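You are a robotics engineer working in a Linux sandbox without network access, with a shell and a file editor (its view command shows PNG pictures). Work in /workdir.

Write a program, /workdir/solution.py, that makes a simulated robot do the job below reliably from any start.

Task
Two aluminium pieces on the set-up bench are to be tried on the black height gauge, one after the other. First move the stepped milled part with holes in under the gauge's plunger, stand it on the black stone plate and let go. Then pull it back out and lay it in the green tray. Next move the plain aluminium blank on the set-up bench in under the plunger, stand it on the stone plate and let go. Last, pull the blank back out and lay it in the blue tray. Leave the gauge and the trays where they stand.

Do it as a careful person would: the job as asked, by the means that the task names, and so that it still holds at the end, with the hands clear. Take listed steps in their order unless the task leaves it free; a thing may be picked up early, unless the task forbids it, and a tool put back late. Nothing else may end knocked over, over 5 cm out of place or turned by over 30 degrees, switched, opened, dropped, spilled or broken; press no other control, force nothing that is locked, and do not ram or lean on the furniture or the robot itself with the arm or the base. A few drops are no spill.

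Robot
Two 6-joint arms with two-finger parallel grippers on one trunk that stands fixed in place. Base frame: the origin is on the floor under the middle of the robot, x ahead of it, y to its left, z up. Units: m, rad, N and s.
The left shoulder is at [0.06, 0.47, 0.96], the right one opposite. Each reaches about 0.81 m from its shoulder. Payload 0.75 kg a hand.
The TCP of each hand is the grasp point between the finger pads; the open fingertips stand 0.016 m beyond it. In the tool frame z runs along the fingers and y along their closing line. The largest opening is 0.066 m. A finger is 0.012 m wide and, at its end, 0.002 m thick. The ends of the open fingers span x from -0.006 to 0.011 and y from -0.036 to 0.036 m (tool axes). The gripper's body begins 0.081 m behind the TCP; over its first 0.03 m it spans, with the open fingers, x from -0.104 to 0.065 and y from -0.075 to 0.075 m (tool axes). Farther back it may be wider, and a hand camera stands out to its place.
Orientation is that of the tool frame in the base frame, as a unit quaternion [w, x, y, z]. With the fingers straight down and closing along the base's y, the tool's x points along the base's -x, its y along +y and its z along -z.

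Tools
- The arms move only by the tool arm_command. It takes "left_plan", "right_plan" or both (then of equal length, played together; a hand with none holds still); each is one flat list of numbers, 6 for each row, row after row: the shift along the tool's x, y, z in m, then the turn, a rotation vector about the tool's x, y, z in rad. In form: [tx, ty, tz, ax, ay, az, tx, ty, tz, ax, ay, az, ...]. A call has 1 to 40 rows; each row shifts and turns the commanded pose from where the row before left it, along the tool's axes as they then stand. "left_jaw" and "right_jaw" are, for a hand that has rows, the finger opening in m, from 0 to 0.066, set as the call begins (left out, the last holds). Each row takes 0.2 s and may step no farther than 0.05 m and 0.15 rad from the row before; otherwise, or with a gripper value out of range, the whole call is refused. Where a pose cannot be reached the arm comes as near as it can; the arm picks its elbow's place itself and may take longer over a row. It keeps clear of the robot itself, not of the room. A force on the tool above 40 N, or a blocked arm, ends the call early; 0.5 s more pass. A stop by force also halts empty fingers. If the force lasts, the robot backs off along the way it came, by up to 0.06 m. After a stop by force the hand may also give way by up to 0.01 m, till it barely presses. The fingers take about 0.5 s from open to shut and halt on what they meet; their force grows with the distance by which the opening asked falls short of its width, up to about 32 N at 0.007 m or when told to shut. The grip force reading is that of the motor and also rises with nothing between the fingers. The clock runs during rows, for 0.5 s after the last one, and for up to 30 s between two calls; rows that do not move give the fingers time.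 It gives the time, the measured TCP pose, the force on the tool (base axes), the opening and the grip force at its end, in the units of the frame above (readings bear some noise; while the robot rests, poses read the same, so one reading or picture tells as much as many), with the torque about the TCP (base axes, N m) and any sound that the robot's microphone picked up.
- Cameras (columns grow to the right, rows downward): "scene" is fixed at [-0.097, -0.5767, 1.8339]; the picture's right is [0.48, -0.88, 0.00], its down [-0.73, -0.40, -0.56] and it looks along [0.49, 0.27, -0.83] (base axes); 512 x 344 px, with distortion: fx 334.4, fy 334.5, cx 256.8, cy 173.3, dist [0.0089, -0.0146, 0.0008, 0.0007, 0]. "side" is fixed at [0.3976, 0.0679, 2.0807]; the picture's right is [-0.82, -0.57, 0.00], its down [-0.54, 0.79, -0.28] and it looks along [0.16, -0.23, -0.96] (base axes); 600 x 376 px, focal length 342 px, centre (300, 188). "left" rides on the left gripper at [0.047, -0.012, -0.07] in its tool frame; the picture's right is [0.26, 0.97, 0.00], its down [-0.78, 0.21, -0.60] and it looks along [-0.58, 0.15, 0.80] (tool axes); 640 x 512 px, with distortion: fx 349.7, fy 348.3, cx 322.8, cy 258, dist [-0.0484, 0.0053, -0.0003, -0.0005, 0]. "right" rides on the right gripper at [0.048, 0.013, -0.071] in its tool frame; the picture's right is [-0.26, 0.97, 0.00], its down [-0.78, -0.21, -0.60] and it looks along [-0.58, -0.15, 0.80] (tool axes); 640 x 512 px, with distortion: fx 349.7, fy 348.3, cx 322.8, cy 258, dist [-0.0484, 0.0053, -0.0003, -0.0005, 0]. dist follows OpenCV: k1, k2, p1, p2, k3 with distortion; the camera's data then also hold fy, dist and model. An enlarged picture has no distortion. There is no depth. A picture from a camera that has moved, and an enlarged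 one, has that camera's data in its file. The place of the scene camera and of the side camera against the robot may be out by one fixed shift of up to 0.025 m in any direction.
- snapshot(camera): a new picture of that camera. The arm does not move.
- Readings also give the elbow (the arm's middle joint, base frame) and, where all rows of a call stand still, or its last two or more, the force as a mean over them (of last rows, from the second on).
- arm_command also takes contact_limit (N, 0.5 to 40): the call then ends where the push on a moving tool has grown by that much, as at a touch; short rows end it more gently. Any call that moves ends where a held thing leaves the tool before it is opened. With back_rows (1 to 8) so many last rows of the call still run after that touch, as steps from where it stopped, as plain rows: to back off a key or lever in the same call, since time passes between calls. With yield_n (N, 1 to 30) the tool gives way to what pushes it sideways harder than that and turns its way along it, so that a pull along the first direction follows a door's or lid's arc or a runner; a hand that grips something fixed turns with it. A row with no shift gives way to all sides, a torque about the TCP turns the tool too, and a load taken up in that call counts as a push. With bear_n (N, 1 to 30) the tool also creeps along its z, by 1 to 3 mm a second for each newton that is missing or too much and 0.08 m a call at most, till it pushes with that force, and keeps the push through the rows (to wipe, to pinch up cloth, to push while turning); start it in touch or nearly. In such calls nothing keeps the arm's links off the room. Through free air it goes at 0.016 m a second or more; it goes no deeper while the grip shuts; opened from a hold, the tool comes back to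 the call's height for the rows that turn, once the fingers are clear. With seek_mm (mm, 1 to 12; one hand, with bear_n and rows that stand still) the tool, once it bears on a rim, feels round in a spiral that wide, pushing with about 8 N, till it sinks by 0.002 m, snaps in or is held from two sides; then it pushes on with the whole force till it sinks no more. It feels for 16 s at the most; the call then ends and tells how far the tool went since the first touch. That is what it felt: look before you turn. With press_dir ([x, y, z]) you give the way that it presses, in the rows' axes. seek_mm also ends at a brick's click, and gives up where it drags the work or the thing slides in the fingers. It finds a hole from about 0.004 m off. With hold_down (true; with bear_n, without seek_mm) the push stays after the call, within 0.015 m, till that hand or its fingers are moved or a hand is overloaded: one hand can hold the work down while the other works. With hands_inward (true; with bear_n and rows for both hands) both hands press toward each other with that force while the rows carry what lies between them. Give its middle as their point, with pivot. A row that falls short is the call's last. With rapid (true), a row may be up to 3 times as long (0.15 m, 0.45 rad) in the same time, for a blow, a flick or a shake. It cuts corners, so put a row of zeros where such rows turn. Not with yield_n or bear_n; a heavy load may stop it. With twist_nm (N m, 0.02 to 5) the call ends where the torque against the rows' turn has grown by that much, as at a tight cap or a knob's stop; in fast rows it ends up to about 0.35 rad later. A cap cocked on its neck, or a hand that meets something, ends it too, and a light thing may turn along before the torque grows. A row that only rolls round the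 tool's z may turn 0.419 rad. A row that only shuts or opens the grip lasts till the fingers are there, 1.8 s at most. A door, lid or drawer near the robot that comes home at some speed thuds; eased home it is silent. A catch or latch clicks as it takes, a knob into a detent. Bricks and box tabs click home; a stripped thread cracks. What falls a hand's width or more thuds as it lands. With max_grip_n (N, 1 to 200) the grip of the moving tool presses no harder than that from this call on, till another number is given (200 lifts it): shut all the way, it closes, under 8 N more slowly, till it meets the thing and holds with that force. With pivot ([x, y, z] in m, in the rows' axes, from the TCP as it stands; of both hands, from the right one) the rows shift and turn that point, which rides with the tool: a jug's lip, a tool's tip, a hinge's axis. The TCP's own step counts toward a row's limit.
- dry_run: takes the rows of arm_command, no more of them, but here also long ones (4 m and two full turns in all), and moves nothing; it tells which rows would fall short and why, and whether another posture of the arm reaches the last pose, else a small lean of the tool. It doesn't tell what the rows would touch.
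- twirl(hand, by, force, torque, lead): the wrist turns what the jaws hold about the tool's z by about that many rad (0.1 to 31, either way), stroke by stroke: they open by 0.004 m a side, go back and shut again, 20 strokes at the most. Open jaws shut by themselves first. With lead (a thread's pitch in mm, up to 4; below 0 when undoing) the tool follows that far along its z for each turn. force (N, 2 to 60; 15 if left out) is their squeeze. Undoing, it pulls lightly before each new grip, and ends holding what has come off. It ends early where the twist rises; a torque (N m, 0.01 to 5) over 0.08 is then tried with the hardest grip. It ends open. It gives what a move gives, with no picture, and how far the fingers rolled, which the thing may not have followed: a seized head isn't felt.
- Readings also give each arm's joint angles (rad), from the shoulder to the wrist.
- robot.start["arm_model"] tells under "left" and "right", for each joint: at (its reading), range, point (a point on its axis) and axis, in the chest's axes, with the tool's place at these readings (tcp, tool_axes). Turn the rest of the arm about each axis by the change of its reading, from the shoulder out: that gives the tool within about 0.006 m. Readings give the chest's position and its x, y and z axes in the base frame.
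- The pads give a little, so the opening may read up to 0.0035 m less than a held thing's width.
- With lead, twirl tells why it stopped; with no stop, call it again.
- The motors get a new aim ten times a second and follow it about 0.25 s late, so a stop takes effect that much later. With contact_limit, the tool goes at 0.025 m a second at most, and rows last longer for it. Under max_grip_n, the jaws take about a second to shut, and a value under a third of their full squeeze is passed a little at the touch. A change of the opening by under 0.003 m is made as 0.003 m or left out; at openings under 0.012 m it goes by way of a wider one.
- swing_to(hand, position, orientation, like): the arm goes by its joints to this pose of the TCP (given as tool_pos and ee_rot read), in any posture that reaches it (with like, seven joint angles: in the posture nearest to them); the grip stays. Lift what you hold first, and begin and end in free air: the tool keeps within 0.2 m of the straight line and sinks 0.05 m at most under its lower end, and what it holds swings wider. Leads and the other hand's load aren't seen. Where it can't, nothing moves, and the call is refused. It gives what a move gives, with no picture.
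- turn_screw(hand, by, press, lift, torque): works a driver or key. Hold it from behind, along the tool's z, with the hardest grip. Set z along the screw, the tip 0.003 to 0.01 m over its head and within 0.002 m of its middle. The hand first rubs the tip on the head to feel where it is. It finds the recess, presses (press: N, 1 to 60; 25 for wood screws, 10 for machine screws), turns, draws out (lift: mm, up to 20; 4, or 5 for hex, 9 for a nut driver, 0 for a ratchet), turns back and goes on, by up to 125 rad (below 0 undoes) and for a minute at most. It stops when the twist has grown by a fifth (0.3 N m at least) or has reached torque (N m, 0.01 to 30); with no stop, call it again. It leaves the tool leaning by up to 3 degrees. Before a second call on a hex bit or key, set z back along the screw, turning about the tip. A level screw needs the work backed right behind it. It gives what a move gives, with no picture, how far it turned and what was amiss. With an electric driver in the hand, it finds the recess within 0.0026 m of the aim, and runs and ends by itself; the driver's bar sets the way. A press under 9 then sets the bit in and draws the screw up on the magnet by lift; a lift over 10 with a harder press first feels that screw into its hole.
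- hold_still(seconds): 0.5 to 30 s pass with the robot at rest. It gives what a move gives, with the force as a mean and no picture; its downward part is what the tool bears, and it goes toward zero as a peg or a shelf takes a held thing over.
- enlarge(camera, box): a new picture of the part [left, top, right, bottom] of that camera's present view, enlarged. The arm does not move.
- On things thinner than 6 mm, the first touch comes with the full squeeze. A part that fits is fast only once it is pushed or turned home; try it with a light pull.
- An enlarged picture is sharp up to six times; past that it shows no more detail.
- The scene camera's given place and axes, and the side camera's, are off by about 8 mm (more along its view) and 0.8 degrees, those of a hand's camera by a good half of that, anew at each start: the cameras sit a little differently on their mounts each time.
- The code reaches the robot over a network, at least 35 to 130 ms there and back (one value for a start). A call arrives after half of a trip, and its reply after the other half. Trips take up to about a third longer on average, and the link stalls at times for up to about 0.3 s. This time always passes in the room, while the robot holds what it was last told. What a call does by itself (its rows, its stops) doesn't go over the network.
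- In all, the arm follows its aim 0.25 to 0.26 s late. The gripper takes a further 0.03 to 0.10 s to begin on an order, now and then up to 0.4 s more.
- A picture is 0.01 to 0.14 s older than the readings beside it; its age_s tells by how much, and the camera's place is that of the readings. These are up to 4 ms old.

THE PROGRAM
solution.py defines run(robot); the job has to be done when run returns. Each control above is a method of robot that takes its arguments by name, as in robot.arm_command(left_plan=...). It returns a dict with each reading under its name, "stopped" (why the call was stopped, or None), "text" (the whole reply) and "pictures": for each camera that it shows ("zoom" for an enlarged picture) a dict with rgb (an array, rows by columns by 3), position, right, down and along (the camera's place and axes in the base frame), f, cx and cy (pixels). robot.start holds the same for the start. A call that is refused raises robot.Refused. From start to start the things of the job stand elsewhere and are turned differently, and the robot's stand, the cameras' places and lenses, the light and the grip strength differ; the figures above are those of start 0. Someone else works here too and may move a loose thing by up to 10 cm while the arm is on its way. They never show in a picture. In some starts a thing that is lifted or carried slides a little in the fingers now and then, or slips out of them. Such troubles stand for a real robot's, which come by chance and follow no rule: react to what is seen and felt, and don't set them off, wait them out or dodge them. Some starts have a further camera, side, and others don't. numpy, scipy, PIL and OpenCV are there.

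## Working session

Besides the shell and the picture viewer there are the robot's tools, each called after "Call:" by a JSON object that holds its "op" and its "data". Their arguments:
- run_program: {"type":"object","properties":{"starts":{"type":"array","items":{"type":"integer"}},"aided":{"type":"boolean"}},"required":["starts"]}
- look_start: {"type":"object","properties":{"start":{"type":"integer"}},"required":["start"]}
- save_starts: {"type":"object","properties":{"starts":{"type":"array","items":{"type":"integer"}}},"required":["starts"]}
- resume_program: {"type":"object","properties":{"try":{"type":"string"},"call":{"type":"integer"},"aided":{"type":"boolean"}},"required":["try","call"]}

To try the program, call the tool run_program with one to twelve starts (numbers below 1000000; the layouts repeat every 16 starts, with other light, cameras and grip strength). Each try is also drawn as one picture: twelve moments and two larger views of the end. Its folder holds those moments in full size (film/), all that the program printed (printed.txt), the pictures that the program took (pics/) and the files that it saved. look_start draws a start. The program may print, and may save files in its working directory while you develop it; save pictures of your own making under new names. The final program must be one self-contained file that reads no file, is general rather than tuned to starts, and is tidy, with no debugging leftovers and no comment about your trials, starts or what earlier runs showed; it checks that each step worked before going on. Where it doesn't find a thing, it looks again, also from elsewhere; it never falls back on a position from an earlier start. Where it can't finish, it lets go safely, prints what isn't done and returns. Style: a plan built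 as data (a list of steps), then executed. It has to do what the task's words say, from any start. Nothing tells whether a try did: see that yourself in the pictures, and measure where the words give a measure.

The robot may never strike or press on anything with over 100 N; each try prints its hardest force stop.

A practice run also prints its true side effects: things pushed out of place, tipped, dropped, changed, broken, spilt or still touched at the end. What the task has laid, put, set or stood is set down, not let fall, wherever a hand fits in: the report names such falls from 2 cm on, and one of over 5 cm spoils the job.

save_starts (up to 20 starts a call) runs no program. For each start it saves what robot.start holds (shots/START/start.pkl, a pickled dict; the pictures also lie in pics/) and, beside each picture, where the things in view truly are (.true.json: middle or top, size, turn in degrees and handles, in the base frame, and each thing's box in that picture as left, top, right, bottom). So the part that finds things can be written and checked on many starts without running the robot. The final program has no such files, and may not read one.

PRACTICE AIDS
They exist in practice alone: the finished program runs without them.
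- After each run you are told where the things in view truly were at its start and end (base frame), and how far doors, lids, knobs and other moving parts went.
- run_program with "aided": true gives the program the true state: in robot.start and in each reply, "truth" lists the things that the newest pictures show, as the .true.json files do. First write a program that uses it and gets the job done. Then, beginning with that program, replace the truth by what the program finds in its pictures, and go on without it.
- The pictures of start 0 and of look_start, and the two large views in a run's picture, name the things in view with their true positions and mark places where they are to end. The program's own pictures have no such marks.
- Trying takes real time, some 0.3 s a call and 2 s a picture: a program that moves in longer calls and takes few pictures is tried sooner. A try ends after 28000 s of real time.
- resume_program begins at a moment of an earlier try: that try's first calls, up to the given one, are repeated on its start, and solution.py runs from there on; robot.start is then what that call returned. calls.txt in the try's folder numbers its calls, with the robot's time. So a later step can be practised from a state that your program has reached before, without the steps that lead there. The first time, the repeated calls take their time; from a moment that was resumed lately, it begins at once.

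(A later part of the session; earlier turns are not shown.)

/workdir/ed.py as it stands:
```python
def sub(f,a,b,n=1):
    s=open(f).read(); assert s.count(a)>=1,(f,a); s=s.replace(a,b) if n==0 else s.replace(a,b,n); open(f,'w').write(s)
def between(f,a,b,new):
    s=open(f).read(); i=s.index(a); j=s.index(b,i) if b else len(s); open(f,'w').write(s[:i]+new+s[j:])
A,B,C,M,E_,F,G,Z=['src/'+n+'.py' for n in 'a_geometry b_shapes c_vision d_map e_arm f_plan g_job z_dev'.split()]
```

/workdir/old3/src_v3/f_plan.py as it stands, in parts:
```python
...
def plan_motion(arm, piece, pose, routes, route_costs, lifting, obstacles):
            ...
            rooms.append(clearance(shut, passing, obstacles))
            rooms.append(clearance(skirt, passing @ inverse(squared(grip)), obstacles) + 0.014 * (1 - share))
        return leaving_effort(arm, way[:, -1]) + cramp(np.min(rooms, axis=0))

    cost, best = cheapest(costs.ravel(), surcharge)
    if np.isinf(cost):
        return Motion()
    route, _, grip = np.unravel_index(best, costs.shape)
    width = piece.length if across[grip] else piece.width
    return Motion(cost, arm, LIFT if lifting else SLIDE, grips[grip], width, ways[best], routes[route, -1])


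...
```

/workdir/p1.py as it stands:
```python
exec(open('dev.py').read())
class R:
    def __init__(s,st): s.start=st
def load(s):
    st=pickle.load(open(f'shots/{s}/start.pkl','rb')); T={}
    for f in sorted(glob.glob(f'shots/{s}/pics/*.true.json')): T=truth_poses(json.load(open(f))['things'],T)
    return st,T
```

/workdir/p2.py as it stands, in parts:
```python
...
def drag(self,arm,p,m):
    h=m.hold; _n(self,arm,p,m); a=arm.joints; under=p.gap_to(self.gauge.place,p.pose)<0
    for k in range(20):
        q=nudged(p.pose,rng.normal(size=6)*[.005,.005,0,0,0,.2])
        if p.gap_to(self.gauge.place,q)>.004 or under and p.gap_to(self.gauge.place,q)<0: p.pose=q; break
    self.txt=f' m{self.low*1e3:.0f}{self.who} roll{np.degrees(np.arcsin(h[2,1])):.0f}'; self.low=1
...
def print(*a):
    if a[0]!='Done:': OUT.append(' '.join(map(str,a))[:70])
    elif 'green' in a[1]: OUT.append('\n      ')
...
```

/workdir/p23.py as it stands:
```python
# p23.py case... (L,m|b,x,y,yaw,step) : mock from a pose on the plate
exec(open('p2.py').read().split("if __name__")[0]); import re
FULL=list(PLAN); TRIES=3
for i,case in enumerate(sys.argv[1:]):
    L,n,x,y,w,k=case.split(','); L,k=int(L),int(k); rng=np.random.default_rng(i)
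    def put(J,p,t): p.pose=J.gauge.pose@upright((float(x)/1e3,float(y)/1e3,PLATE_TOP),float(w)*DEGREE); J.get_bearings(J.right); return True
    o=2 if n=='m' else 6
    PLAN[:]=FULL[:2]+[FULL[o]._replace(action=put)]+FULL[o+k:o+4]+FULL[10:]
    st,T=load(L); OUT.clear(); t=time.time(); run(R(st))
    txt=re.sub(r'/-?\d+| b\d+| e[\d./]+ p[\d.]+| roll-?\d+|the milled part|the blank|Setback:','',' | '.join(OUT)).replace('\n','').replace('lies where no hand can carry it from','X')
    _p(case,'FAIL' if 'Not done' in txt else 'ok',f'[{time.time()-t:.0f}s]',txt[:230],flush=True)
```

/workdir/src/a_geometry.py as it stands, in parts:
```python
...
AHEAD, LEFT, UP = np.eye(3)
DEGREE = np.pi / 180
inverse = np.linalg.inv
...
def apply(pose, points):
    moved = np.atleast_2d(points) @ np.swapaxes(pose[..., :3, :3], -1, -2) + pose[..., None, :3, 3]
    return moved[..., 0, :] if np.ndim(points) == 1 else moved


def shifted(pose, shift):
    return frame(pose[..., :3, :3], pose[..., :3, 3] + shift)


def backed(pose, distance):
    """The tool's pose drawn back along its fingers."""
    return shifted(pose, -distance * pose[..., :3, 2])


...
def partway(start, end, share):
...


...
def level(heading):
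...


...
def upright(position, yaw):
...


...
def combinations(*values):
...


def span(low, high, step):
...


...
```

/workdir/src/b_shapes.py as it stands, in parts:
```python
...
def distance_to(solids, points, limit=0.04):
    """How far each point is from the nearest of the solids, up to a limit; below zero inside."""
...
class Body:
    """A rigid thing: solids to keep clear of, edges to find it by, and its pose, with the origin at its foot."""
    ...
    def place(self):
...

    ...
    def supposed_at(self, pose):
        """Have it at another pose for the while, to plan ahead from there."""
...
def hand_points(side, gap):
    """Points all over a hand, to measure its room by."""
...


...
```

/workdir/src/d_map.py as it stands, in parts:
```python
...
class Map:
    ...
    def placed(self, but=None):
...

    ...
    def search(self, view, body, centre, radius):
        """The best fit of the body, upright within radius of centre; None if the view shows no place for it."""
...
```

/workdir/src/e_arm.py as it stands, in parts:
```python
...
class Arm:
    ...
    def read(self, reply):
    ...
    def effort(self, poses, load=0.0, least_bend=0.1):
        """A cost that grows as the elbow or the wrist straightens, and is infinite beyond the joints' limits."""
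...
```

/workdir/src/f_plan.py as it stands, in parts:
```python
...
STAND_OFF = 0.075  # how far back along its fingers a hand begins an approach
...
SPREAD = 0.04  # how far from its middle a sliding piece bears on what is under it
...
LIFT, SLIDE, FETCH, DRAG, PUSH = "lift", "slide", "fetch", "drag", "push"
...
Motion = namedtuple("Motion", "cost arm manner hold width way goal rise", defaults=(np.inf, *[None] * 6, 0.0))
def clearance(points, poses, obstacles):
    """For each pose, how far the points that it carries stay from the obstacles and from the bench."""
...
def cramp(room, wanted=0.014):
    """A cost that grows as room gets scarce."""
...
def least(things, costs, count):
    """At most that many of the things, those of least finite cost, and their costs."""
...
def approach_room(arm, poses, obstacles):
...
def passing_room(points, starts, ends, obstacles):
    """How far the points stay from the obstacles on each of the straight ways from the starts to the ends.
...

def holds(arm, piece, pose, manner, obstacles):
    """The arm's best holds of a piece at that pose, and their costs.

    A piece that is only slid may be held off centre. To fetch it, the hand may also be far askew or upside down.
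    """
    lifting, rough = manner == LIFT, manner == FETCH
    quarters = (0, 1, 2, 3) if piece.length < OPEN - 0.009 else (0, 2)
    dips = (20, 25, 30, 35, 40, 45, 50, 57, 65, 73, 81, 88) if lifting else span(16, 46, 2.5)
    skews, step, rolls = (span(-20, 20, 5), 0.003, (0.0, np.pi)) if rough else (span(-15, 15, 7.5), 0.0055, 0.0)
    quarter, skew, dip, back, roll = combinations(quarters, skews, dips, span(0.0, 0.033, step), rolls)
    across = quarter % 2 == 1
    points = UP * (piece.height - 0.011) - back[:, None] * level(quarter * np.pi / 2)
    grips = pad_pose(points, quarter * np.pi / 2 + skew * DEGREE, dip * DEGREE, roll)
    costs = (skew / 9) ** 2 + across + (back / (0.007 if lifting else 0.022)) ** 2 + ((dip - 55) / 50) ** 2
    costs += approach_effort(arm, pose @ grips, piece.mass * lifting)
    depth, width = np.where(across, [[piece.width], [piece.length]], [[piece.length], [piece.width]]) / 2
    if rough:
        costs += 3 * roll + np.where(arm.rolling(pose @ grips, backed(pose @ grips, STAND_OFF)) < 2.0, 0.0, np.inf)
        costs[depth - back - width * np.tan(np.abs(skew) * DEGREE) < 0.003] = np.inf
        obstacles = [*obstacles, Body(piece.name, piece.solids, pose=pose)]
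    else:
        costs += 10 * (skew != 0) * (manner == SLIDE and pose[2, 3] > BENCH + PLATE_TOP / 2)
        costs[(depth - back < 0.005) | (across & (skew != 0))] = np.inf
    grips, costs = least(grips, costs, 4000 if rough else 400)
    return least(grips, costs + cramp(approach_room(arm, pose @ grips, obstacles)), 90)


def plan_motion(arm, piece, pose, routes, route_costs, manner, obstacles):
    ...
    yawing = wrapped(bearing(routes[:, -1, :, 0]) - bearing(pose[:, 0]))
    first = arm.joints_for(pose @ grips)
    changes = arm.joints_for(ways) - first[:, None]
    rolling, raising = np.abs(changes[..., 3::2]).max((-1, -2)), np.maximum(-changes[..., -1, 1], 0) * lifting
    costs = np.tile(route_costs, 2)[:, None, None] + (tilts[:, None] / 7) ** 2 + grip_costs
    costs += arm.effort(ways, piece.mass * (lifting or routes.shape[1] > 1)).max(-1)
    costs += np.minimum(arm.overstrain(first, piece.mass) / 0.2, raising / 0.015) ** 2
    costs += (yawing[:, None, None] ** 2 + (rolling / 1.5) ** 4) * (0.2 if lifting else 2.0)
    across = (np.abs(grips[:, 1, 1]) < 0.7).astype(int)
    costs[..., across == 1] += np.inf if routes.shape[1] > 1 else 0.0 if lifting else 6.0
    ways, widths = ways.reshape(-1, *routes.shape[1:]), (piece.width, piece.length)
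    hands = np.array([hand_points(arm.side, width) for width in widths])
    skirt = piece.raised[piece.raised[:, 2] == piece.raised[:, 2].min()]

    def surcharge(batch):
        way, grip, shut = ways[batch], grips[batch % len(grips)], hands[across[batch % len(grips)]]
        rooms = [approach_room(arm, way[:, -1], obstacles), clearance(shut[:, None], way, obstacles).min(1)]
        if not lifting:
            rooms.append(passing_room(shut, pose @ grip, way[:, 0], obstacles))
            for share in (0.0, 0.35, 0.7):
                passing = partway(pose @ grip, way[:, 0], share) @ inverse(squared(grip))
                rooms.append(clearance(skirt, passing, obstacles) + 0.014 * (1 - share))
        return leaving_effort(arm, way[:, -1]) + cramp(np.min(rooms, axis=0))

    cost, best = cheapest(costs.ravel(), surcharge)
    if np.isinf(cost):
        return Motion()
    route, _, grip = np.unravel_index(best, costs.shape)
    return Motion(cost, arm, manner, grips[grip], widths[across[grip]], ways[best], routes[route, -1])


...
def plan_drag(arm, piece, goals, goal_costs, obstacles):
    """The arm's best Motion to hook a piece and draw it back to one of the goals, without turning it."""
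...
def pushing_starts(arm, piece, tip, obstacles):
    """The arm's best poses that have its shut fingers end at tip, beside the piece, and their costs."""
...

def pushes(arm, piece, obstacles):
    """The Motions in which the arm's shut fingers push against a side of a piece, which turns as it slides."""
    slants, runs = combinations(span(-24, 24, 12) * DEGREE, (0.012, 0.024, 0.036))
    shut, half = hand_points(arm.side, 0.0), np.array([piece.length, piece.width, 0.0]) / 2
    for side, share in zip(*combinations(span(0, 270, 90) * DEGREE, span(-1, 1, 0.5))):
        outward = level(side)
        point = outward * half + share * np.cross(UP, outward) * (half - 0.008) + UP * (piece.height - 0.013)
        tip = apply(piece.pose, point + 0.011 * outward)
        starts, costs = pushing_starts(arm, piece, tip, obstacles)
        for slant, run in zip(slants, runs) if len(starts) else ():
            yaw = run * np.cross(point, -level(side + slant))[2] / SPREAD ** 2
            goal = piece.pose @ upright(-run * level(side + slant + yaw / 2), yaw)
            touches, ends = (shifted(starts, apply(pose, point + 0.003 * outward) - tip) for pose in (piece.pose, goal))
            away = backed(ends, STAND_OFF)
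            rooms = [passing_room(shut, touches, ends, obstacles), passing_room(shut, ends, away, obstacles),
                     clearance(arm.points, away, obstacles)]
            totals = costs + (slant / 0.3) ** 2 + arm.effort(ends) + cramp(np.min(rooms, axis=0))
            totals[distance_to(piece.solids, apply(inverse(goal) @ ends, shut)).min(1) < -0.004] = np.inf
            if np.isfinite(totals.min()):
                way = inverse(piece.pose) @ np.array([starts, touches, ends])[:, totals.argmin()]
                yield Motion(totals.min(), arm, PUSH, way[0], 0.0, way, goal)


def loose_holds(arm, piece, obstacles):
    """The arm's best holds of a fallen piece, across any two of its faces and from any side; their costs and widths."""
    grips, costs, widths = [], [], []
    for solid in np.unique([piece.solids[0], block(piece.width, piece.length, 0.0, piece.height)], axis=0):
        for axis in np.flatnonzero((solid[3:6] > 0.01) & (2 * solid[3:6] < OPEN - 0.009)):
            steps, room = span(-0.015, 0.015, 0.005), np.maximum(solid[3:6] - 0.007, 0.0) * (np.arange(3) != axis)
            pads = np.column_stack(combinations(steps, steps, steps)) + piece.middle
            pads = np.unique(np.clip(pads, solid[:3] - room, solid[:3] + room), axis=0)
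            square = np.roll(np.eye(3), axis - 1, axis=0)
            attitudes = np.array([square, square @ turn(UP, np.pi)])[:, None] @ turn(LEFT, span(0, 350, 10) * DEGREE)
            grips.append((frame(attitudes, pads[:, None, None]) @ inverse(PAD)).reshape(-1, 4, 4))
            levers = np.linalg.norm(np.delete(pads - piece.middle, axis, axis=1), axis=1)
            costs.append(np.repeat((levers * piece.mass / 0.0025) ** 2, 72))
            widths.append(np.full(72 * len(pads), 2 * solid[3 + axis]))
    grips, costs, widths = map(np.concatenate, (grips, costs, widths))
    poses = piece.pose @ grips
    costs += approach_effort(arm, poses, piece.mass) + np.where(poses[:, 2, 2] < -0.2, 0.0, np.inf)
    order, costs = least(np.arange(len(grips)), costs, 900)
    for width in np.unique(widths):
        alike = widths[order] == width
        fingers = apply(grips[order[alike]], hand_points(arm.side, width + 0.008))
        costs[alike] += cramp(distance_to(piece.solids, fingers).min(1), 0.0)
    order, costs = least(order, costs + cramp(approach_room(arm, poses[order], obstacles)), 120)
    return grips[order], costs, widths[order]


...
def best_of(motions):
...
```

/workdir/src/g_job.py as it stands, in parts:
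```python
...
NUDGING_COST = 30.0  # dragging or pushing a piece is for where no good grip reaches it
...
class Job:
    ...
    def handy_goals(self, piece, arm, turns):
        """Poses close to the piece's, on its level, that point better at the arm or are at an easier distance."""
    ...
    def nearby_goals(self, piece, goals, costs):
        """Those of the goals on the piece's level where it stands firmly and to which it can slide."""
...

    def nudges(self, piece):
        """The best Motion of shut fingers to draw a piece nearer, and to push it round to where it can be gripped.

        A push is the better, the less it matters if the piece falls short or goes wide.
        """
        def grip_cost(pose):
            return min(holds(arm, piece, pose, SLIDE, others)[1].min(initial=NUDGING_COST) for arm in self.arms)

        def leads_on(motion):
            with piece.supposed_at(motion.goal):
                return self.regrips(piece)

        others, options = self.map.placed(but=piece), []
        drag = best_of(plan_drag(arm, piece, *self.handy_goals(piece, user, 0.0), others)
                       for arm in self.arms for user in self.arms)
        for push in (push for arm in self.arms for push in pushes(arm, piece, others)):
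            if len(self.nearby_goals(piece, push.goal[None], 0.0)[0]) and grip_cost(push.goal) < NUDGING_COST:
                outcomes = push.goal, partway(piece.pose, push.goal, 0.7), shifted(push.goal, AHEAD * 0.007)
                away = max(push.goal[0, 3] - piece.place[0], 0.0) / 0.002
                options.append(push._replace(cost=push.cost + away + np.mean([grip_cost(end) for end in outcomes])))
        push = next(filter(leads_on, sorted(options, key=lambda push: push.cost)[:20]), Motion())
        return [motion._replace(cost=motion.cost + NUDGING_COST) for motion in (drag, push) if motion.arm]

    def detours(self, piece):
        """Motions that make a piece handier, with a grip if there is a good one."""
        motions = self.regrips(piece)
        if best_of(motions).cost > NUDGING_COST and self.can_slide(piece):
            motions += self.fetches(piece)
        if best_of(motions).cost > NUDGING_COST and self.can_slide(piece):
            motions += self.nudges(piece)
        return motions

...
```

```bash
cd /workdir && cat cl.py; python cl.py 047_start55 170 184 left 2>&1 | cut -c1-220 | head -30; grep -h "DRAGGED" -A3 runs/04[3-7]*/ev.txt | cut -c1-120 | head -5; cat src/z_dev.py | head -120
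```

```text
# cl.py RUN from to side : readings per call
import pickle,glob,sys,numpy as np
np.set_printoptions(precision=2,suppress=True,linewidth=200)
s,c=pickle.load(open(glob.glob(f'runs/{sys.argv[1]}*')[0]+'/calls.pkl','rb')); sd=sys.argv[4] if len(sys.argv)>4 else 'right'
for i in range(int(sys.argv[2])-1,int(sys.argv[3])):
    n,k,r=c[i]
    if sd+'_tool_pos' in r: print(i+1,n[:5],len(k.get(sd+'_plan',[]))//6,(np.array(r[sd+'_tool_pos'])*1e3).round().astype(int),'q',np.array(r[sd+'_joint angles'])[[0,1,3,4,5,6]],'F',np.round(r[sd+'_wrist_force']).astype(int),'T',r[sd+'_ft_torque'],'g',r[sd+'_finger_gap'],(r['stopped'] or '')[:18],r.get('sound',''))
    else: print(i+1,n)
170 arm_c 23 [ 553  200 1005] q [ 0.56  0.34  1.42 -0.23  0.8   0.42] F [ -2   0 -10] T [-0.09, -0.33, -0.07] g 0.0659  
171 snapshot
172 arm_c 21 [546 145 956] q [ 0.83  0.51  1.54 -1.29  0.81  1.78] F [-9 12  1] T [-0.24, 0.13, -0.25] g 0.0659  
173 arm_c 9 [569 150 942] q [ 0.79  0.57  1.49 -1.31  0.78  1.78] F [-15  13   2] T [0.06, 0.05, 0.37] g 0.0659  
174 snapshot
175 arm_c 4 [571 149 943] q [ 0.79  0.57  1.48 -1.32  0.78  1.78] F [-6  7  2] T [-0.15, 0.12, -0.1] g 0.0008  
176 arm_c 15 [614 154 922] q [ 0.72  0.69  1.34 -1.32  0.73  1.73] F [-17  14   3] T [0.24, -0.13, 0.28] g 0.0008  
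177 arm_c 7 [621 156 923] q [ 0.7   0.7   1.33 -1.32  0.7   1.74] F [-6  3  4] T [0.09, 0.07, 0.36] g 0.0006  
178 arm_c 16 [631 184 925] q [ 0.65  0.67  1.38 -1.35  0.65  1.75] F [ 16 -14  -6] T [0.08, -0.01, 0.31] g 0.0006  
179 arm_c 22 [564 175 962] q [ 0.75  0.47  1.6  -1.36  0.73  1.82] F [ 12 -10  -5] T [-0.1, -0.03, -0.3] g 0.0008  
180 arm_c 4 [564 175 961] q [ 0.75  0.47  1.6  -1.36  0.72  1.81] F [ 1 -2  0] T [0.2, -0.13, 0.2] g 0.0659  
181 arm_c 26 [570 243 999] q [ 0.41  0.27  1.58  0.04  0.56 -0.01] F [-2 -1 -8] T [0.0, -0.32, 0.0] g 0.0659  
182 snapshot
183 arm_c 10 [564 213 996] q [ 0.53  0.32  1.51 -0.3   0.64  0.49] F [-16  10  -4] T [-0.28, -0.2, -0.1] g 0.0659  
184 snapshot
[125] DRAGGED est -40,-4;15
[127]   see r milled q0.61 jump 24,-33,1 est -22,-7;27 true -20,-6;27 z0.890 tilt0 plunger 0.008
[127]   from est -22,-7;27 roll 0 dip 20 head 9 tip 21,25,25 travel -3,-54,0
[127] PLAN milled Ul P0 c14 d20/20 h-17 b35 ga(-31,28;0)
--


import pickle as _pk, traceback as _tb
_EV=[]; _CALLS=[]; _TRUTH={}
def _ev(*a): _EV.append(f'[{len(_CALLS)}] '+' '.join(map(str,a)))
def _f(v,k=1e3): return ','.join(f'{x*k:.0f}' for x in np.ravel(v))
def _tr(r):
    for t in reversed(r.get('truth') or []): _TRUTH[t['name']]=t
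class _Rec:
    def __init__(s,r): s.r=r; s.start=r.start; s.Refused=r.Refused; _tr(r.start)
    def __getattr__(s,n):
        def call(**k):
            r=getattr(s.r,n)(**k); _CALLS.append((n,k,r)); _tr(r)
            if r.get('stopped') or any('reach' in x for x in r): _ev('STOP',str(r.get('stopped'))[:110],{x:r[x] for x in r if 'reach' in x},[r[s+'_joint angles'][3] for s in('right','left') if s+'_plan' in k or k.get('hand')==s])
            if 'sound' in r: _ev('SOUND',r['sound'])
            return r
        return call
def _wrap(cls,name,after):
    old=cls.__dict__[name]; static=isinstance(old,staticmethod); old=getattr(cls,name)
    def new(*a,**k):
        n=len(_CALLS); r=old(*a,**k); after(r,n,*a,**k); return r
    setattr(cls,name,staticmethod(new) if static else new)
def _rel(body,M):
    t=_TRUTH.get({'blank':'aluminium blank'}.get(body.name,body.name)); g=_TRUTH.get('gauge plate')
    if not(t and g and 'centre' in t and M.bodies[1].pose is not None): return ''
    return f"true {_f(np.array(t['centre'][:2])-g['top'][:2])};{wrapped(t['yaw']+90,180):.0f} z{t['foot_top_z'][0]:.3f} tilt{t.get('tilt')}"
def _est(b,M): return f"est {_f((apply(b.pose,UP*getattr(b,'height',0)/2)-M.bodies[1].place)[:2])};{np.degrees(wrapped(b.yaw,np.pi)):.0f}"+(f' TILT{tilt_of(b.pose)/DEGREE:.0f}' if b.is_tilted else '') if M.bodies[1].pose is not None else ''
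_sight=Map.sight; _FITS=[]
_wrap(Map,'learn',lambda r,n,M,fit:_FITS.append(fit))
def _s(M,view,body,radius,*x):
    a=view.eye; rel=inverse(body.pose)@a.pose; _FITS.clear(); ok=_sight(M,view,body,radius,*x)
    _ev('  see',a.side[0],body.name[:6],f'q{_FITS[-1].quality[body]:.2f}' if ok else 'FAIL','jump',_f((inverse(body.pose)@a.pose)[:3,3]-rel[:3,3]),_est(body,M) if isinstance(body,Piece) else '',_rel(body,M),'plunger %s'%_TRUTH['gauge plunger']['now'] if _TRUTH.get('gauge plunger',{}).get('now') else ''); return ok
Map.sight=_s
_wrap(Job,'find',lambda r,n,J,b,p=None:_ev('found',b.name,f'q{_FITS[-1].quality[b]:.2f}',_FITS[-1].view.eye.__dict__.get('name','hand'),_est(b,J.map),_rel(b,J.map)))
_wrap(Arm,'settle',lambda r,n,a,pose,tolerance=0,tries=0:_ev('    settle',a.side[0],len(_CALLS)-n,'err',_f(difference(a.pose,pose)[:3]),'bend %.2f pitch %.2f'%(a.joints[2],a.joints[4]),'F',_f(_CALLS[-1][2].get(a.side+'_wrist_force',[]),1)))
_wrap(Arm,'jaw',lambda r,n,a,o,f=0:_ev('   jaw',a.side[0],_f(a.gap),_CALLS[-1][2][a.side+'_gripper_force']))
def _desc(m,J):
    dip=lambda P: np.degrees(np.arcsin(-P[2,2])); g=m.goal[:3,3]; ref=min([J.gauge,J.things['green tray'],J.things['blue tray']],key=lambda b:np.linalg.norm(b.place-g))
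    return f"{'W' if len(m.way)>3 else dict(lift='C',slide='S',fetch='F',drag='D',push='U')[m.manner]}{m.arm.side[0]}{'^' if m.hold[2,0]>0 else ''} P{m.rise*1e3:.0f} c{m.cost:.0f} d{dip(m.hold):.0f}/{dip(m.way[-1]):.0f} h{np.degrees(wrapped(bearing(m.hold[:,2]),np.pi)):.0f} b{np.hypot(*(m.hold@PAD)[:2,3])*1e3:.0f} {ref.name[:2]}({_f((g-ref.place)[:2])};{np.degrees(wrapped(bearing(m.goal[:,0]),np.pi)):.0f})"+(f' w{m.width*1e3:.0f} to tilt {tilt_of(m.goal)/DEGREE:.0f}' if J.things['blank'].is_tilted or J.things['milled part'].is_tilted else '')
_mv=Job.move
def _m(J,piece,plan):
    last=[None]
    def p():
        m=plan(); d=_desc(m,J) if m.arm else 'none'
        _ev('PLAN',piece.name[:6],d); return m
    return _mv(J,piece,p)
Job.move=_m
_gl=Job.glance
def _g(J,a):
    p=a.pose; _FITS.clear(); _gl(J,a); _ev('  glance',f'q{_FITS[-1].overall:.2f} jump '+_f((a.pose-p)[:3,3]) if _FITS else 'none',_rel(a.held.body,J.map),'est',_f((a.pose@inverse(a.held.hold))[:3,3]-J.gauge.place))
Job.glance=_g
_wrap(Job,'nudge',lambda r,n,J,a,p,m:_ev('DRAGGED',_est(p,J.map)))
_print=print
def print(*a):
    _ev(*a)
    if a[0]!='Done:': _print(*a)
_STATES={}; _CASES=[]; _RESUME=None; _UNTIL=99
import io as _io
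def _dump(o):
    class P(_pk.Pickler):
        def persistent_id(s,x):
            if type(x).__name__=='_Rec': return 'robot'
            if isinstance(x,type) and globals().get(x.__name__) is x and x.__module__==Job.__module__: return x.__name__
    f=_io.BytesIO(); P(f).dump(o); return f.getvalue()
def _load(b,robot):
    class U(_pk.Unpickler):
        def persistent_load(s,x): return robot if x=='robot' else globals()[x]
    return U(_io.BytesIO(b)).load()
_hv=Job.hand_view
def _h(J,arm):
    v=_hv(J,arm); M=J.map; pl=M.placed()
    _CASES.append(dict(call=len(_CALLS),side=arm.side,pose=v.pose,mount=arm.mount,gap=arm.gap,joints=arm.joints,errors=arm.errors,prior=M.prior(v,pl)[1],placed={b.name:p for b,p in pl.items()},
        held=arm.held and (arm.held.body.name,arm.held.hold),screens=[(b.name,p) for b,p in v.screens.items()])); return v
Job.hand_view=_h
_s0=Map.sight
def _s1(M,view,body,radius,*x):
    ok=_s0(M,view,body,radius,*x)
    if _CASES: _CASES[-1].update(body=body.name,radius=radius,ok=ok,after=(view.eye.pose@view.eye.mount,body.pose))
    return ok
Map.sight=_s1
_sf=Map.search_fallen; _FALLS=[]; _CHEAT=False
def _sf1(M,looks,piece,radius):
    t=_TRUTH.get({'blank':'aluminium blank'}.get(piece.name,piece.name)); old=Map.tumbled; centre=t and np.array(t['centre'])-_TRUTH['gauge plate']['top']+UP*.04+M.bodies[1].place
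    _FALLS.append(dict(call=len(_CALLS),name=piece.name,guess=piece.pose,placed={b.name:p for b,p in M.placed().items()},t=t,centre=centre,
        looks=[({k:x for k,x in v.__dict__.items() if k not in('eye','screens')},v.eye.__dict__.get('name',v.eye.__dict__.get('side')),pr,cam) for v,pr,cam in looks]))
    _pk.dump(_FALLS,open('falls.pkl','wb'))
    if _CHEAT:
        a,b=combinations(span(0,355,5)*DEGREE,span(0,175,5)*DEGREE)
        Map.tumbled=lambda *x: frame(turn(UP,a)@turn(AHEAD,t['tilt']*DEGREE)@turn(UP,b),centre)@frame(position=-UP*piece.height/2)
    ok=_sf(M,looks,piece,radius); Map.tumbled=old; _ev('FALLEN',ok,len(looks),_est(piece,M),_rel(piece,M)); return ok
Map.search_fallen=_sf1
def _step(i,step):
    def act(J,*a):
        if i>_UNTIL: raise SystemExit
        if i not in _STATES: _STATES[i]=(len(_CALLS),_dump(J))
        return step.action(J,*a)
    return step._replace(action=act)
PLAN[:]=[_step(i,s) for i,s in enumerate(PLAN)]
_run=run
def run(robot):
    global Job
    try:
        rec=_Rec(robot)
        if _RESUME:
            n,b=_pk.load(open(_RESUME[0]+'/states.pkl','rb'))[_RESUME[1]]; J=_load(b,rec); _CALLS.extend([('old',{},{})]*n); del PLAN[:_RESUME[1]]
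            for b,new in zip(J.map.bodies,(Tray("blue tray",2),Gauge(),Tray("green tray",1),milled_part(),blank())): b.__dict__.update({**new.__dict__,'pose':b.pose})
            Job.__new__=staticmethod(lambda c,r:J); Job.__init__=lambda s,r:None
        _run(rec)
    except SystemExit: pass
    except Exception: _ev(_tb.format_exc()); _print(_tb.format_exc()[-600:])
    finally:
        if type(robot).__name__!='Replay':
            open('ev.txt','w').write('\n'.join(_EV)+'\n'); _pk.dump((robot.start,_CALLS),open('calls.pkl','wb')); _pk.dump(_STATES,open('states.pkl','wb')); _pk.dump(_CASES,open('cases.pkl','wb'))
```

```bash
cd /workdir && cat > p28.py <<'E'
import glob,re,numpy as np
for f in sorted(glob.glob('runs/04[3-7]*/ev.txt')):
    L=open(f).read().split('\n'); last=None; plan=None
    for i,l in enumerate(L):
        m=re.search(r'see . (\w+).* est (-?\d+),(-?\d+);(-?\d+) true (-?\d+),(-?\d+);(-?\d+)',l)
        if m:
            if plan=='done':
                t=np.array(m.groups()[4:],float); w=lambda a:(a+90)%180-90
                dp=goal-last[:3]; da=t-last[3:]; dp[2]=w(dp[2]); da[2]=w(da[2]); ang=lambda d:np.degrees(np.arctan2(d[1],d[0]))
                print(f[5:17],kind,'from',last[3:],'plan',dp,'real',da,'dir rel yaw: plan %.0f real %.0f'%(((ang(dp)-last[2]+45)%90-45),((ang(da)-last[5]+45)%90-45))); plan=None
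            last=np.array(m.groups()[1:],float)
        m=re.search(r'PLAN (\w+) (U\w\^?) .* (\w\w)\((-?\d+),(-?\d+);(-?\d+)\)',l)
        if m: kind=m.group(1)[0]+m.group(2)+m.group(3); goal=np.array(m.groups()[3:],float); plan='planned' if m.group(3)=='ga' else None
        elif 'PLAN' in l and plan!='done': plan=None
        if 'DRAGGED' in l and plan: plan='done'
E
python p28.py | head -50
```

```text
043_start22/ mUrga from [ -9. -20.  49.] plan [-31.  17. -32.] real [-11.  14. -22.] dir rel yaw: plan 14 real -11
043_start22/ mUrga from [-20.  -6.  27.] plan [-16.  32. -30.] real [ -6.  25. -23.] dir rel yaw: plan -0 real -14
043_start22/ bUlga from [ -5. -11.  54.] plan [ 18.  30. -46.] real [ 14.  15. -17.] dir rel yaw: plan 5 real -7
043_start22/ bUlga from [ 9.  4. 37.] plan [ 18.  15. -24.] real [ 20.   9. -17.] dir rel yaw: plan 2 real -13
043_start24/ mUlga from [ -5. -10.  65.] plan [-17. -31.  23.] real [ -2. -11.   7.] dir rel yaw: plan -4 real 15
043_start24/ mUrga from [ -7. -21.  72.] plan [-25.  25. -21.] real [-21.  24. -29.] dir rel yaw: plan -26 real -31
043_start24/ bUlga from [-5. -2. 25.] plan [ 21.  11. -24.] real [ 23.   7. -19.] dir rel yaw: plan 3 real -8
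043_start24/ bUlga from [18.  5.  6.] plan [  9. -35.  45.] real [ 19. -32.  39.] dir rel yaw: plan 7 real 25
043_start39/ mUlga from [ -7.   1. -16.] plan [ -1. -36.  27.] real [  5. -32.  27.] dir rel yaw: plan 13 real 25
043_start39/ mUlga from [ -2. -31.  11.] plan [  3. -11.   5.] real [ 4. -9.  8.] dir rel yaw: plan 4 real 13
043_start39/ bUlga from [-12.  -9.  35.] plan [ 19.  14. -24.] real [ 21.  13. -19.] dir rel yaw: plan 0 real -3
043_start39/ bUlga from [ 9.  4. 16.] plan [  7.  35. -29.] real [  6.  30. -32.] dir rel yaw: plan -28 real -27
043_start57/ mUlga from [ -5. -12.  65.] plan [-16. -32.  22.] real [ 0. -2.  1.] dir rel yaw: plan -3 real 25
043_start57/ mUlga from [ -5. -14.  66.] plan [-15. -32.  22.] real [ -2. -10.   7.] dir rel yaw: plan -2 real 13
043_start57/ bUlga from [-5. -4. 25.] plan [ 21.  11. -25.] real [ 22.   8. -18.] dir rel yaw: plan 2 real -5
043_start57/ bUlga from [17.  4.  7.] plan [ 10. -34.  46.] real [ 19. -31.  38.] dir rel yaw: plan 8 real 25
044_start17/ mUrga from [ -7. -12.  55.] plan [ 34. -13.  25.] real [33. -5. 29.] dir rel yaw: plan 13 real 26
044_start17/ mUrga from [ 26. -17.  84.] plan [12. -1.  0.] real [16.  1.  3.] dir rel yaw: plan 1 real 10
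044_start17/ bUrga from [-8.  0. 16.] plan [ 23.   7. -22.] real [ 21.   4. -20.] dir rel yaw: plan 1 real -5
044_start17/ bUrga from [13.  4. -4.] plan [  7. -31.  44.] real [ 12. -34.  40.] dir rel yaw: plan 20 real 23
044_start38/ mUrga from [ -8. -20.  48.] plan [-30.  20. -30.] real [-15.  17. -28.] dir rel yaw: plan 9 real -7
044_start38/ mUlga from [-23.  -3.  20.] plan [ -5.  35. -25.] real [  2.  35. -36.] dir rel yaw: plan -13 real -23
044_start38/ bUlga from [ -5. -13.  54.] plan [ 19.  30. -41.] real [ 21.  22. -23.] dir rel yaw: plan 3 real -8
044_start38/ bUlga from [16.  9. 31.] plan [ 33.  17. -32.] real [ 36.  13. -27.] dir rel yaw: plan -5 real -11
044_start40/ mUrga from [ -1. -11.  66.] plan [-30.  22. -22.] real [-21.  23. -32.] dir rel yaw: plan -9 real -24
044_start40/ mUlga from [ 4. 27. 34.] plan [ 23.  27. -21.] real [ 25.  18. -10.] dir rel yaw: plan 15 real 2
044_start40/ mUlga from [29. 45. 24.] plan [  3. -12.  -3.] real [ 10. -11.  12.] dir rel yaw: plan -11 real 18
044_start55/ mUrga from [-13. -14.  40.] plan [-28.  24. -30.] real [ -7.  16. -22.] dir rel yaw: plan 9 real -16
044_start55/ mUlga from [-20.   2.  18.] plan [ -4.  36. -25.] real [ -1.  31. -25.] dir rel yaw: plan -14 real -16
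044_start55/ bUlga from [-10.  -5.  35.] plan [ 20.  13. -22.] real [ 22.  13. -17.] dir rel yaw: plan -3 real -4
044_start55/ bUlga from [12.  8. 18.] plan [ -6.  23. -32.] real [ -2.  23. -26.] dir rel yaw: plan -5 real -13
047_start55/ mUlga from [22. 46. 36.] plan [ 13.  20. -12.] real [19. 14. -6.] dir rel yaw: plan 19 real 0
```

```bash
cd /workdir
cat > hard.sh <<'E'
#!/bin/sh
# hard plate poses in the far layouts -> $1
A=""; B=""
for x in 14 27; do for y in 22 36 50; do
A="$A 6,m,$x,$y,55,2 7,m,$x,$y,36,2 6,b,$x,$((y+6)),55,2"; B="$B 8,m,$x,$y,62,2 9,m,$x,$y,66,2 7,b,$x,$((y+6)),25,2"
done; done
python p23.py $A > o1.txt 2>&1 &
python p23.py $B > o2.txt 2>&1
wait; sort o1.txt o2.txt > $1; grep -c ' ok ' $1
E
grep -n "open(" dev.py | head; time sh hard.sh h0.txt; cut -c1-150 h0.txt | head -40
```

```text
2:for f in sorted(glob.glob('src/[a-w]_*.py')): exec(compile(open(f).read(),f,'exec'))
35:    L=pickle.load(open(glob.glob(f'runs/{run}*')[0]+'/log.pkl','rb')); T=truth_poses(L[0][1]['truth'])
Still running in the background as job /tmp/bash_jobs.1000/e1f7f2de5670 (pid 14161).
```

```bash
cd /workdir && cat > e1.py <<'E'
from ed import *
between(F,'def pushes(','def loose_holds','''def pushes(arm, piece, obstacles):
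    """The Motions in which the arm's shut fingers push square against a side of a piece, which turns as it slides."""
    shut, half = hand_points(arm.side, 0.0), np.array([piece.length, piece.width, 0.0]) / 2
    for side, share in zip(*combinations(span(0, 270, 90) * DEGREE, span(-1, 1, 0.25))):
        outward = level(side)
        point = outward * half + share * np.cross(UP, outward) * (half - 0.008) + UP * (piece.height - 0.013)
        tip = apply(piece.pose, point + 0.011 * outward)
        starts, costs = pushing_starts(arm, piece, tip, obstacles)
        for run in span(0.012, 0.044, 0.008) if len(starts) else ():
            yaw = run * np.cross(outward, point)[2] / SPREAD ** 2
            goal = piece.pose @ upright(-run * level(side + 0.75 * yaw), yaw)
            touches, ends = (shifted(starts, apply(pose, point + 0.003 * outward) - tip) for pose in (piece.pose, goal))
            away = backed(ends, STAND_OFF)
            rooms = [passing_room(shut, touches, ends, obstacles), passing_room(shut, ends, away, obstacles),
                     clearance(arm.points, away, obstacles)]
            totals = costs + arm.effort(ends) + cramp(np.min(rooms, axis=0))
            totals[distance_to(piece.solids, apply(inverse(goal) @ ends, shut)).min(1) < -0.004] = np.inf
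            if np.isfinite(totals.min()):
                way = inverse(piece.pose) @ np.array([starts, touches, ends])[:, totals.argmin()]
                yield Motion(totals.min(), arm, PUSH, way[0], 0.0, way, goal)


''')
E
python e1.py && sed -n '/^def pushes/,/^def loose/p' src/f_plan.py | head -30
```

```text
def pushes(arm, piece, obstacles):
    """The Motions in which the arm's shut fingers push square against a side of a piece, which turns as it slides."""
    shut, half = hand_points(arm.side, 0.0), np.array([piece.length, piece.width, 0.0]) / 2
    for side, share in zip(*combinations(span(0, 270, 90) * DEGREE, span(-1, 1, 0.25))):
        outward = level(side)
        point = outward * half + share * np.cross(UP, outward) * (half - 0.008) + UP * (piece.height - 0.013)
        tip = apply(piece.pose, point + 0.011 * outward)
        starts, costs = pushing_starts(arm, piece, tip, obstacles)
        for run in span(0.012, 0.044, 0.008) if len(starts) else ():
            yaw = run * np.cross(outward, point)[2] / SPREAD ** 2
            goal = piece.pose @ upright(-run * level(side + 0.75 * yaw), yaw)
            touches, ends = (shifted(starts, apply(pose, point + 0.003 * outward) - tip) for pose in (piece.pose, goal))
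            away = backed(ends, STAND_OFF)
            rooms = [passing_room(shut, touches, ends, obstacles), passing_room(shut, ends, away, obstacles),
                     clearance(arm.points, away, obstacles)]
            totals = costs + arm.effort(ends) + cramp(np.min(rooms, axis=0))
            totals[distance_to(piece.solids, apply(inverse(goal) @ ends, shut)).min(1) < -0.004] = np.inf
            if np.isfinite(totals.min()):
                way = inverse(piece.pose) @ np.array([starts, touches, ends])[:, totals.argmin()]
                yield Motion(totals.min(), arm, PUSH, way[0], 0.0, way, goal)


def loose_holds(arm, piece, obstacles):
```

```bash
cd /workdir && grep -c ' ok ' h0.txt; cut -c1-140 h0.txt | head -40
```

```text
19
6,b,14,28,55,2 FAIL [43s] Ul c60 d20 h-53 (33,59;14) m18ga | - |   X | - |   X | - |   X | Not done: lay  in the blue tray
6,b,14,42,55,2 ok [40s] Ul c63 d20 h-61 (24,64;28) m24ga | Ul c50 d20 h-25 (28,66;22) m24ga | Sl c44 d18 h8 (-51,32;23) m3ga | Cr c40 d20 h1
6,b,14,56,55,2 FAIL [32s] - |   X | - |   X | - |   X | Not done: lay  in the blue tray
6,b,27,28,55,2 FAIL [25s] - | - | - | Not done: pull  back out; lay  in the blue tray
6,b,27,42,55,2 FAIL [23s] - |   X | - |   X | - |   X | Not done: lay  in the blue tray
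6,b,27,56,55,2 FAIL [29s] - |   X | - |   X | - |   X | Not done: lay  in the blue tray
6,m,14,22,55,2 FAIL [29s] - | - | - | Not done: pull  back out; lay  in the gr
6,m,14,36,55,2 ok [13s] Dl^ c61 d31 h-61 (-47,54;55) m5ga | Cl c2 d40 h90 (0,0;55) m15gaH |       
6,m,14,50,55,2 ok [16s] Dl^ c61 d31 h-52 (-42,40;55) m7ga | Cl c1 d40 h90 (0,0;-65) m15grH |       
6,m,27,22,55,2 FAIL [23s] - | - | - | Not done: pull  back out; lay  in the gr
6,m,27,36,55,2 FAIL [26s] - |   X | - |   X | - |   X | Not done: lay  in the green tray
6,m,27,50,55,2 ok [13s] Dl^ c67 d31 h-51 (-45,52;55) m3ga | Cl c1 d50 h90 (0,0;70) m12gaH |       
7,b,14,28,25,2 ok [11s] Sl c15 d26 h0 (-60,-50;15) m3gaH | Cl c9 d25 h-8 (-44,50;-30) m4beH
7,b,14,42,25,2 ok [29s] Ul c51 d20 h-20 (32,58;11) m24ga | Cl c19 d25 h-15 (-35,58;-18) m3ga | Cl c9 d25 h8 (-44,50;-30) m4beH
7,b,14,56,25,2 ok [8s] Cl c15 d30 h-15 (-44,50;-30) m4ga
7,b,27,28,25,2 ok [10s] Sl c13 d28 h0 (-60,-50;15) m7ga | Cl c8 d25 h0 (-44,50;-30) m4beH
7,b,27,42,25,2 FAIL [61s] Ul c49 d20 h-23 (36,34;21) m9ga | - |   X | - |   X | - |   X | Not done: lay  in the blue tray
7,b,27,56,25,2 ok [74s] Ul c57 d28 h-27 (37,63;18) m18ga | Ul c54 d20 h-84 (32,58;22) m17gr | Ul c62 d28 h-34 (36,63;19) m14ga | Sl c21 d28 
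7,m,14,22,36,2 ok [36s] Ul c45 d28 h-44 (25,1;19) m4ga | Sl c9 d28 h0 (-44,22;22) m5gaH | Cl c0 d35 h0 (0,0;30) m14gr |       
7,m,14,36,36,2 FAIL [77s] - |   X | - |   X | - |   X | Not done: lay  in the green tray
7,m,14,50,36,2 ok [63s] Ul^ c48 d28 h-24 (18,39;29) m6ga | Ul c36 d28 h-16 (19,28;15) m8ga | Sl c12 d21 h0 (-25,41;-11) m2ga | Cl c0 d40 h0 
7,m,27,22,36,2 FAIL [108s] Ul c60 d28 h-35 (33,12;28) m4ga | Ul^ c63 d28 h-17 (36,4;17) m4ga | Sl c54 d26 h0 (34,4;11) m-1gaH | Sl c21 d26 h
7,m,27,36,36,2 FAIL [76s] Ul c64 d20 h-34 (34,13;22) m3ga | Fl^ c41 d24 h-20 (33,28;27) m3gaH | - |   X | - |   X | - |   X | Not done: lay 
7,m,27,50,36,2 FAIL [44s] - |   X | - |   X | - |   X | Not done: lay  in the green tray
8,m,14,22,62,2 ok [17s] Dl^ c63 d31 h-62 (-48,33;62) m3ga | Cl c1 d45 h90 (0,0;-61) m15grH |       
8,m,14,36,62,2 ok [12s] Dl^ c58 d31 h-69 (-48,47;62) m5ga | Cl c2 d45 h90 (0,0;59) m13gaH |       
8,m,14,50,62,2 ok [21s] Dl^ c57 d31 h-68 (-48,61;62) m5ga | Sl c11 d24 h90 (-43,69;-58) m15ga | Cl c3 d35 h90 (0,0;-46) m14gr |       
8,m,27,22,62,2 FAIL [29s] - | - | - | Not done: pull  back out; lay  in the gr
8,m,27,36,62,2 FAIL [28s] - |   X | - |   X | - |   X | Not done: lay  in the green tray
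8,m,27,50,62,2 ok [16s] Dl^ c63 d31 h-59 (-45,43;62) m3ga | Cl c1 d50 h90 (0,0;-76) m13gaH |       
9,m,14,22,66,2 ok [22s] Ul c37 d20 h-76 (-3,-10;81) m5ga | Sl c7 d26 h90 (-44,38;-90) m16gaH | Cl c1 d45 h90 (0,0;-69) m15gaH |       
9,m,14,36,66,2 ok [11s] Dl^ c60 d31 h-73 (-41,60;66) m5ga | Cl c1 d45 h90 (0,0;-69) m11gaH |       
9,m,14,50,66,2 ok [13s] Dl^ c55 d31 h-64 (-49,56;66) m6ga | Cl c1 d45 h90 (0,0;51) m13ga |       
9,m,27,22,66,2 FAIL [27s] - | - | - | Not done: pull  back out; lay  in the gr
9,m,27,36,66,2 FAIL [25s] - |   X | - |   X | - |   X | Not done: lay  in the green tray
9,m,27,50,66,2 ok [16s] Dl^ c62 d31 h-63 (-54,64;66) m3ga | Cl c1 d50 h90 (0,0;51) m9gaH |       
```

```bash
cd /workdir && cat > e1.py <<'E'
from ed import *
sub(F,'''def holds(arm, piece, pose, manner, obstacles):''','''def is_across(grips):
    """Whether the fingers close along the length of the piece, for each of its holds."""
    return np.abs(grips[:, 1, 1]) < 0.7


def shut_points(arm, piece, grips):
    """For each of the holds, the points of the hand once it has shut on the piece."""
    hands = np.array([hand_points(arm.side, width) for width in (piece.width, piece.length)])
    return hands[is_across(grips).astype(int)]


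def holds(arm, piece, pose, manner, obstacles):''')
sub(F,'''        obstacles = [*obstacles, Body(piece.name, piece.solids, pose=pose)]
''','')
sub(F,'''    return least(grips, costs + cramp(approach_room(arm, pose @ grips, obstacles)), 90)
''','''    if rough:
        costs += cramp(clearance(shut_points(arm, piece, grips), pose @ grips, obstacles), 0.0)
        grips, costs = least(grips, costs, len(grips))
        obstacles = [*obstacles, Body(piece.name, piece.solids, pose=pose)]
    return least(grips, costs + cramp(approach_room(arm, pose @ grips, obstacles)), 90)
''')
sub(F,'''    across = (np.abs(grips[:, 1, 1]) < 0.7).astype(int)
    costs[..., across == 1] += np.inf if routes.shape[1] > 1 else 0.0 if lifting else 6.0
    ways, widths = ways.reshape(-1, *routes.shape[1:]), (piece.width, piece.length)
    hands = np.array([hand_points(arm.side, width) for width in widths])
''','''    across = is_across(grips)
    costs[..., across] += np.inf if routes.shape[1] > 1 else 0.0 if lifting else 6.0
    ways, hands = ways.reshape(-1, *routes.shape[1:]), shut_points(arm, piece, grips)
''')
sub(F,"hands[across[batch % len(grips)]]","hands[batch % len(grips)]")
sub(F,"    return Motion(cost, arm, manner, grips[grip], widths[across[grip]], ways[best], routes[route, -1])","    width = piece.length if across[grip] else piece.width\n    return Motion(cost, arm, manner, grips[grip], width, ways[best], routes[route, -1])")
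between(G,'    def nudges(','    def detours','''    def nudges(self, piece):
        """The best Motion of shut fingers to draw a piece nearer, and to push it round to where it can be gripped.

        A push is the better, the less it matters if the piece falls short or goes wide.
        """
        def grip_cost(pose, manner):
            return min(holds(arm, piece, pose, manner, others)[1].min(initial=NUDGING_COST) for arm in self.arms)

        def rated(manner):
            for push in options:
                if grip_cost(push.goal, manner) < NUDGING_COST:
                    ends = push.goal, partway(piece.pose, push.goal, 0.7), shifted(push.goal, AHEAD * 0.007)
                    away = max(push.goal[0, 3] - piece.place[0], 0.0) / 0.002
                    yield push._replace(cost=push.cost + away + np.mean([grip_cost(end, manner) for end in ends]))

        def best_push():
            for manner, sequels in ((SLIDE, self.regrips), (FETCH, self.fetches)):
                for push in sorted(rated(manner), key=lambda push: push.cost)[:20]:
                    with piece.supposed_at(push.goal):
                        if sequels(piece):
                            return push
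            return Motion()

        others = self.map.placed(but=piece)
        drag = best_of(plan_drag(arm, piece, *self.handy_goals(piece, user, 0.0), others)
                       for arm in self.arms for user in self.arms)
        options = [push for arm in self.arms for push in pushes(arm, piece, others)
                   if len(self.nearby_goals(piece, push.goal[None], 0.0)[0])]
        return [motion._replace(cost=motion.cost + NUDGING_COST) for motion in (drag, best_push()) if motion.arm]

''')
E
python e1.py && sed -i 's/\[.005,.005,0,0,0,.2\]/[.005,.005,0,0,0,.12]/' p2.py && time sh hard.sh h1.txt; cut -c1-140 h1.txt | head -40
```

```text
Still running in the background as job /tmp/bash_jobs.1000/436497604177 (pid 14272).
```

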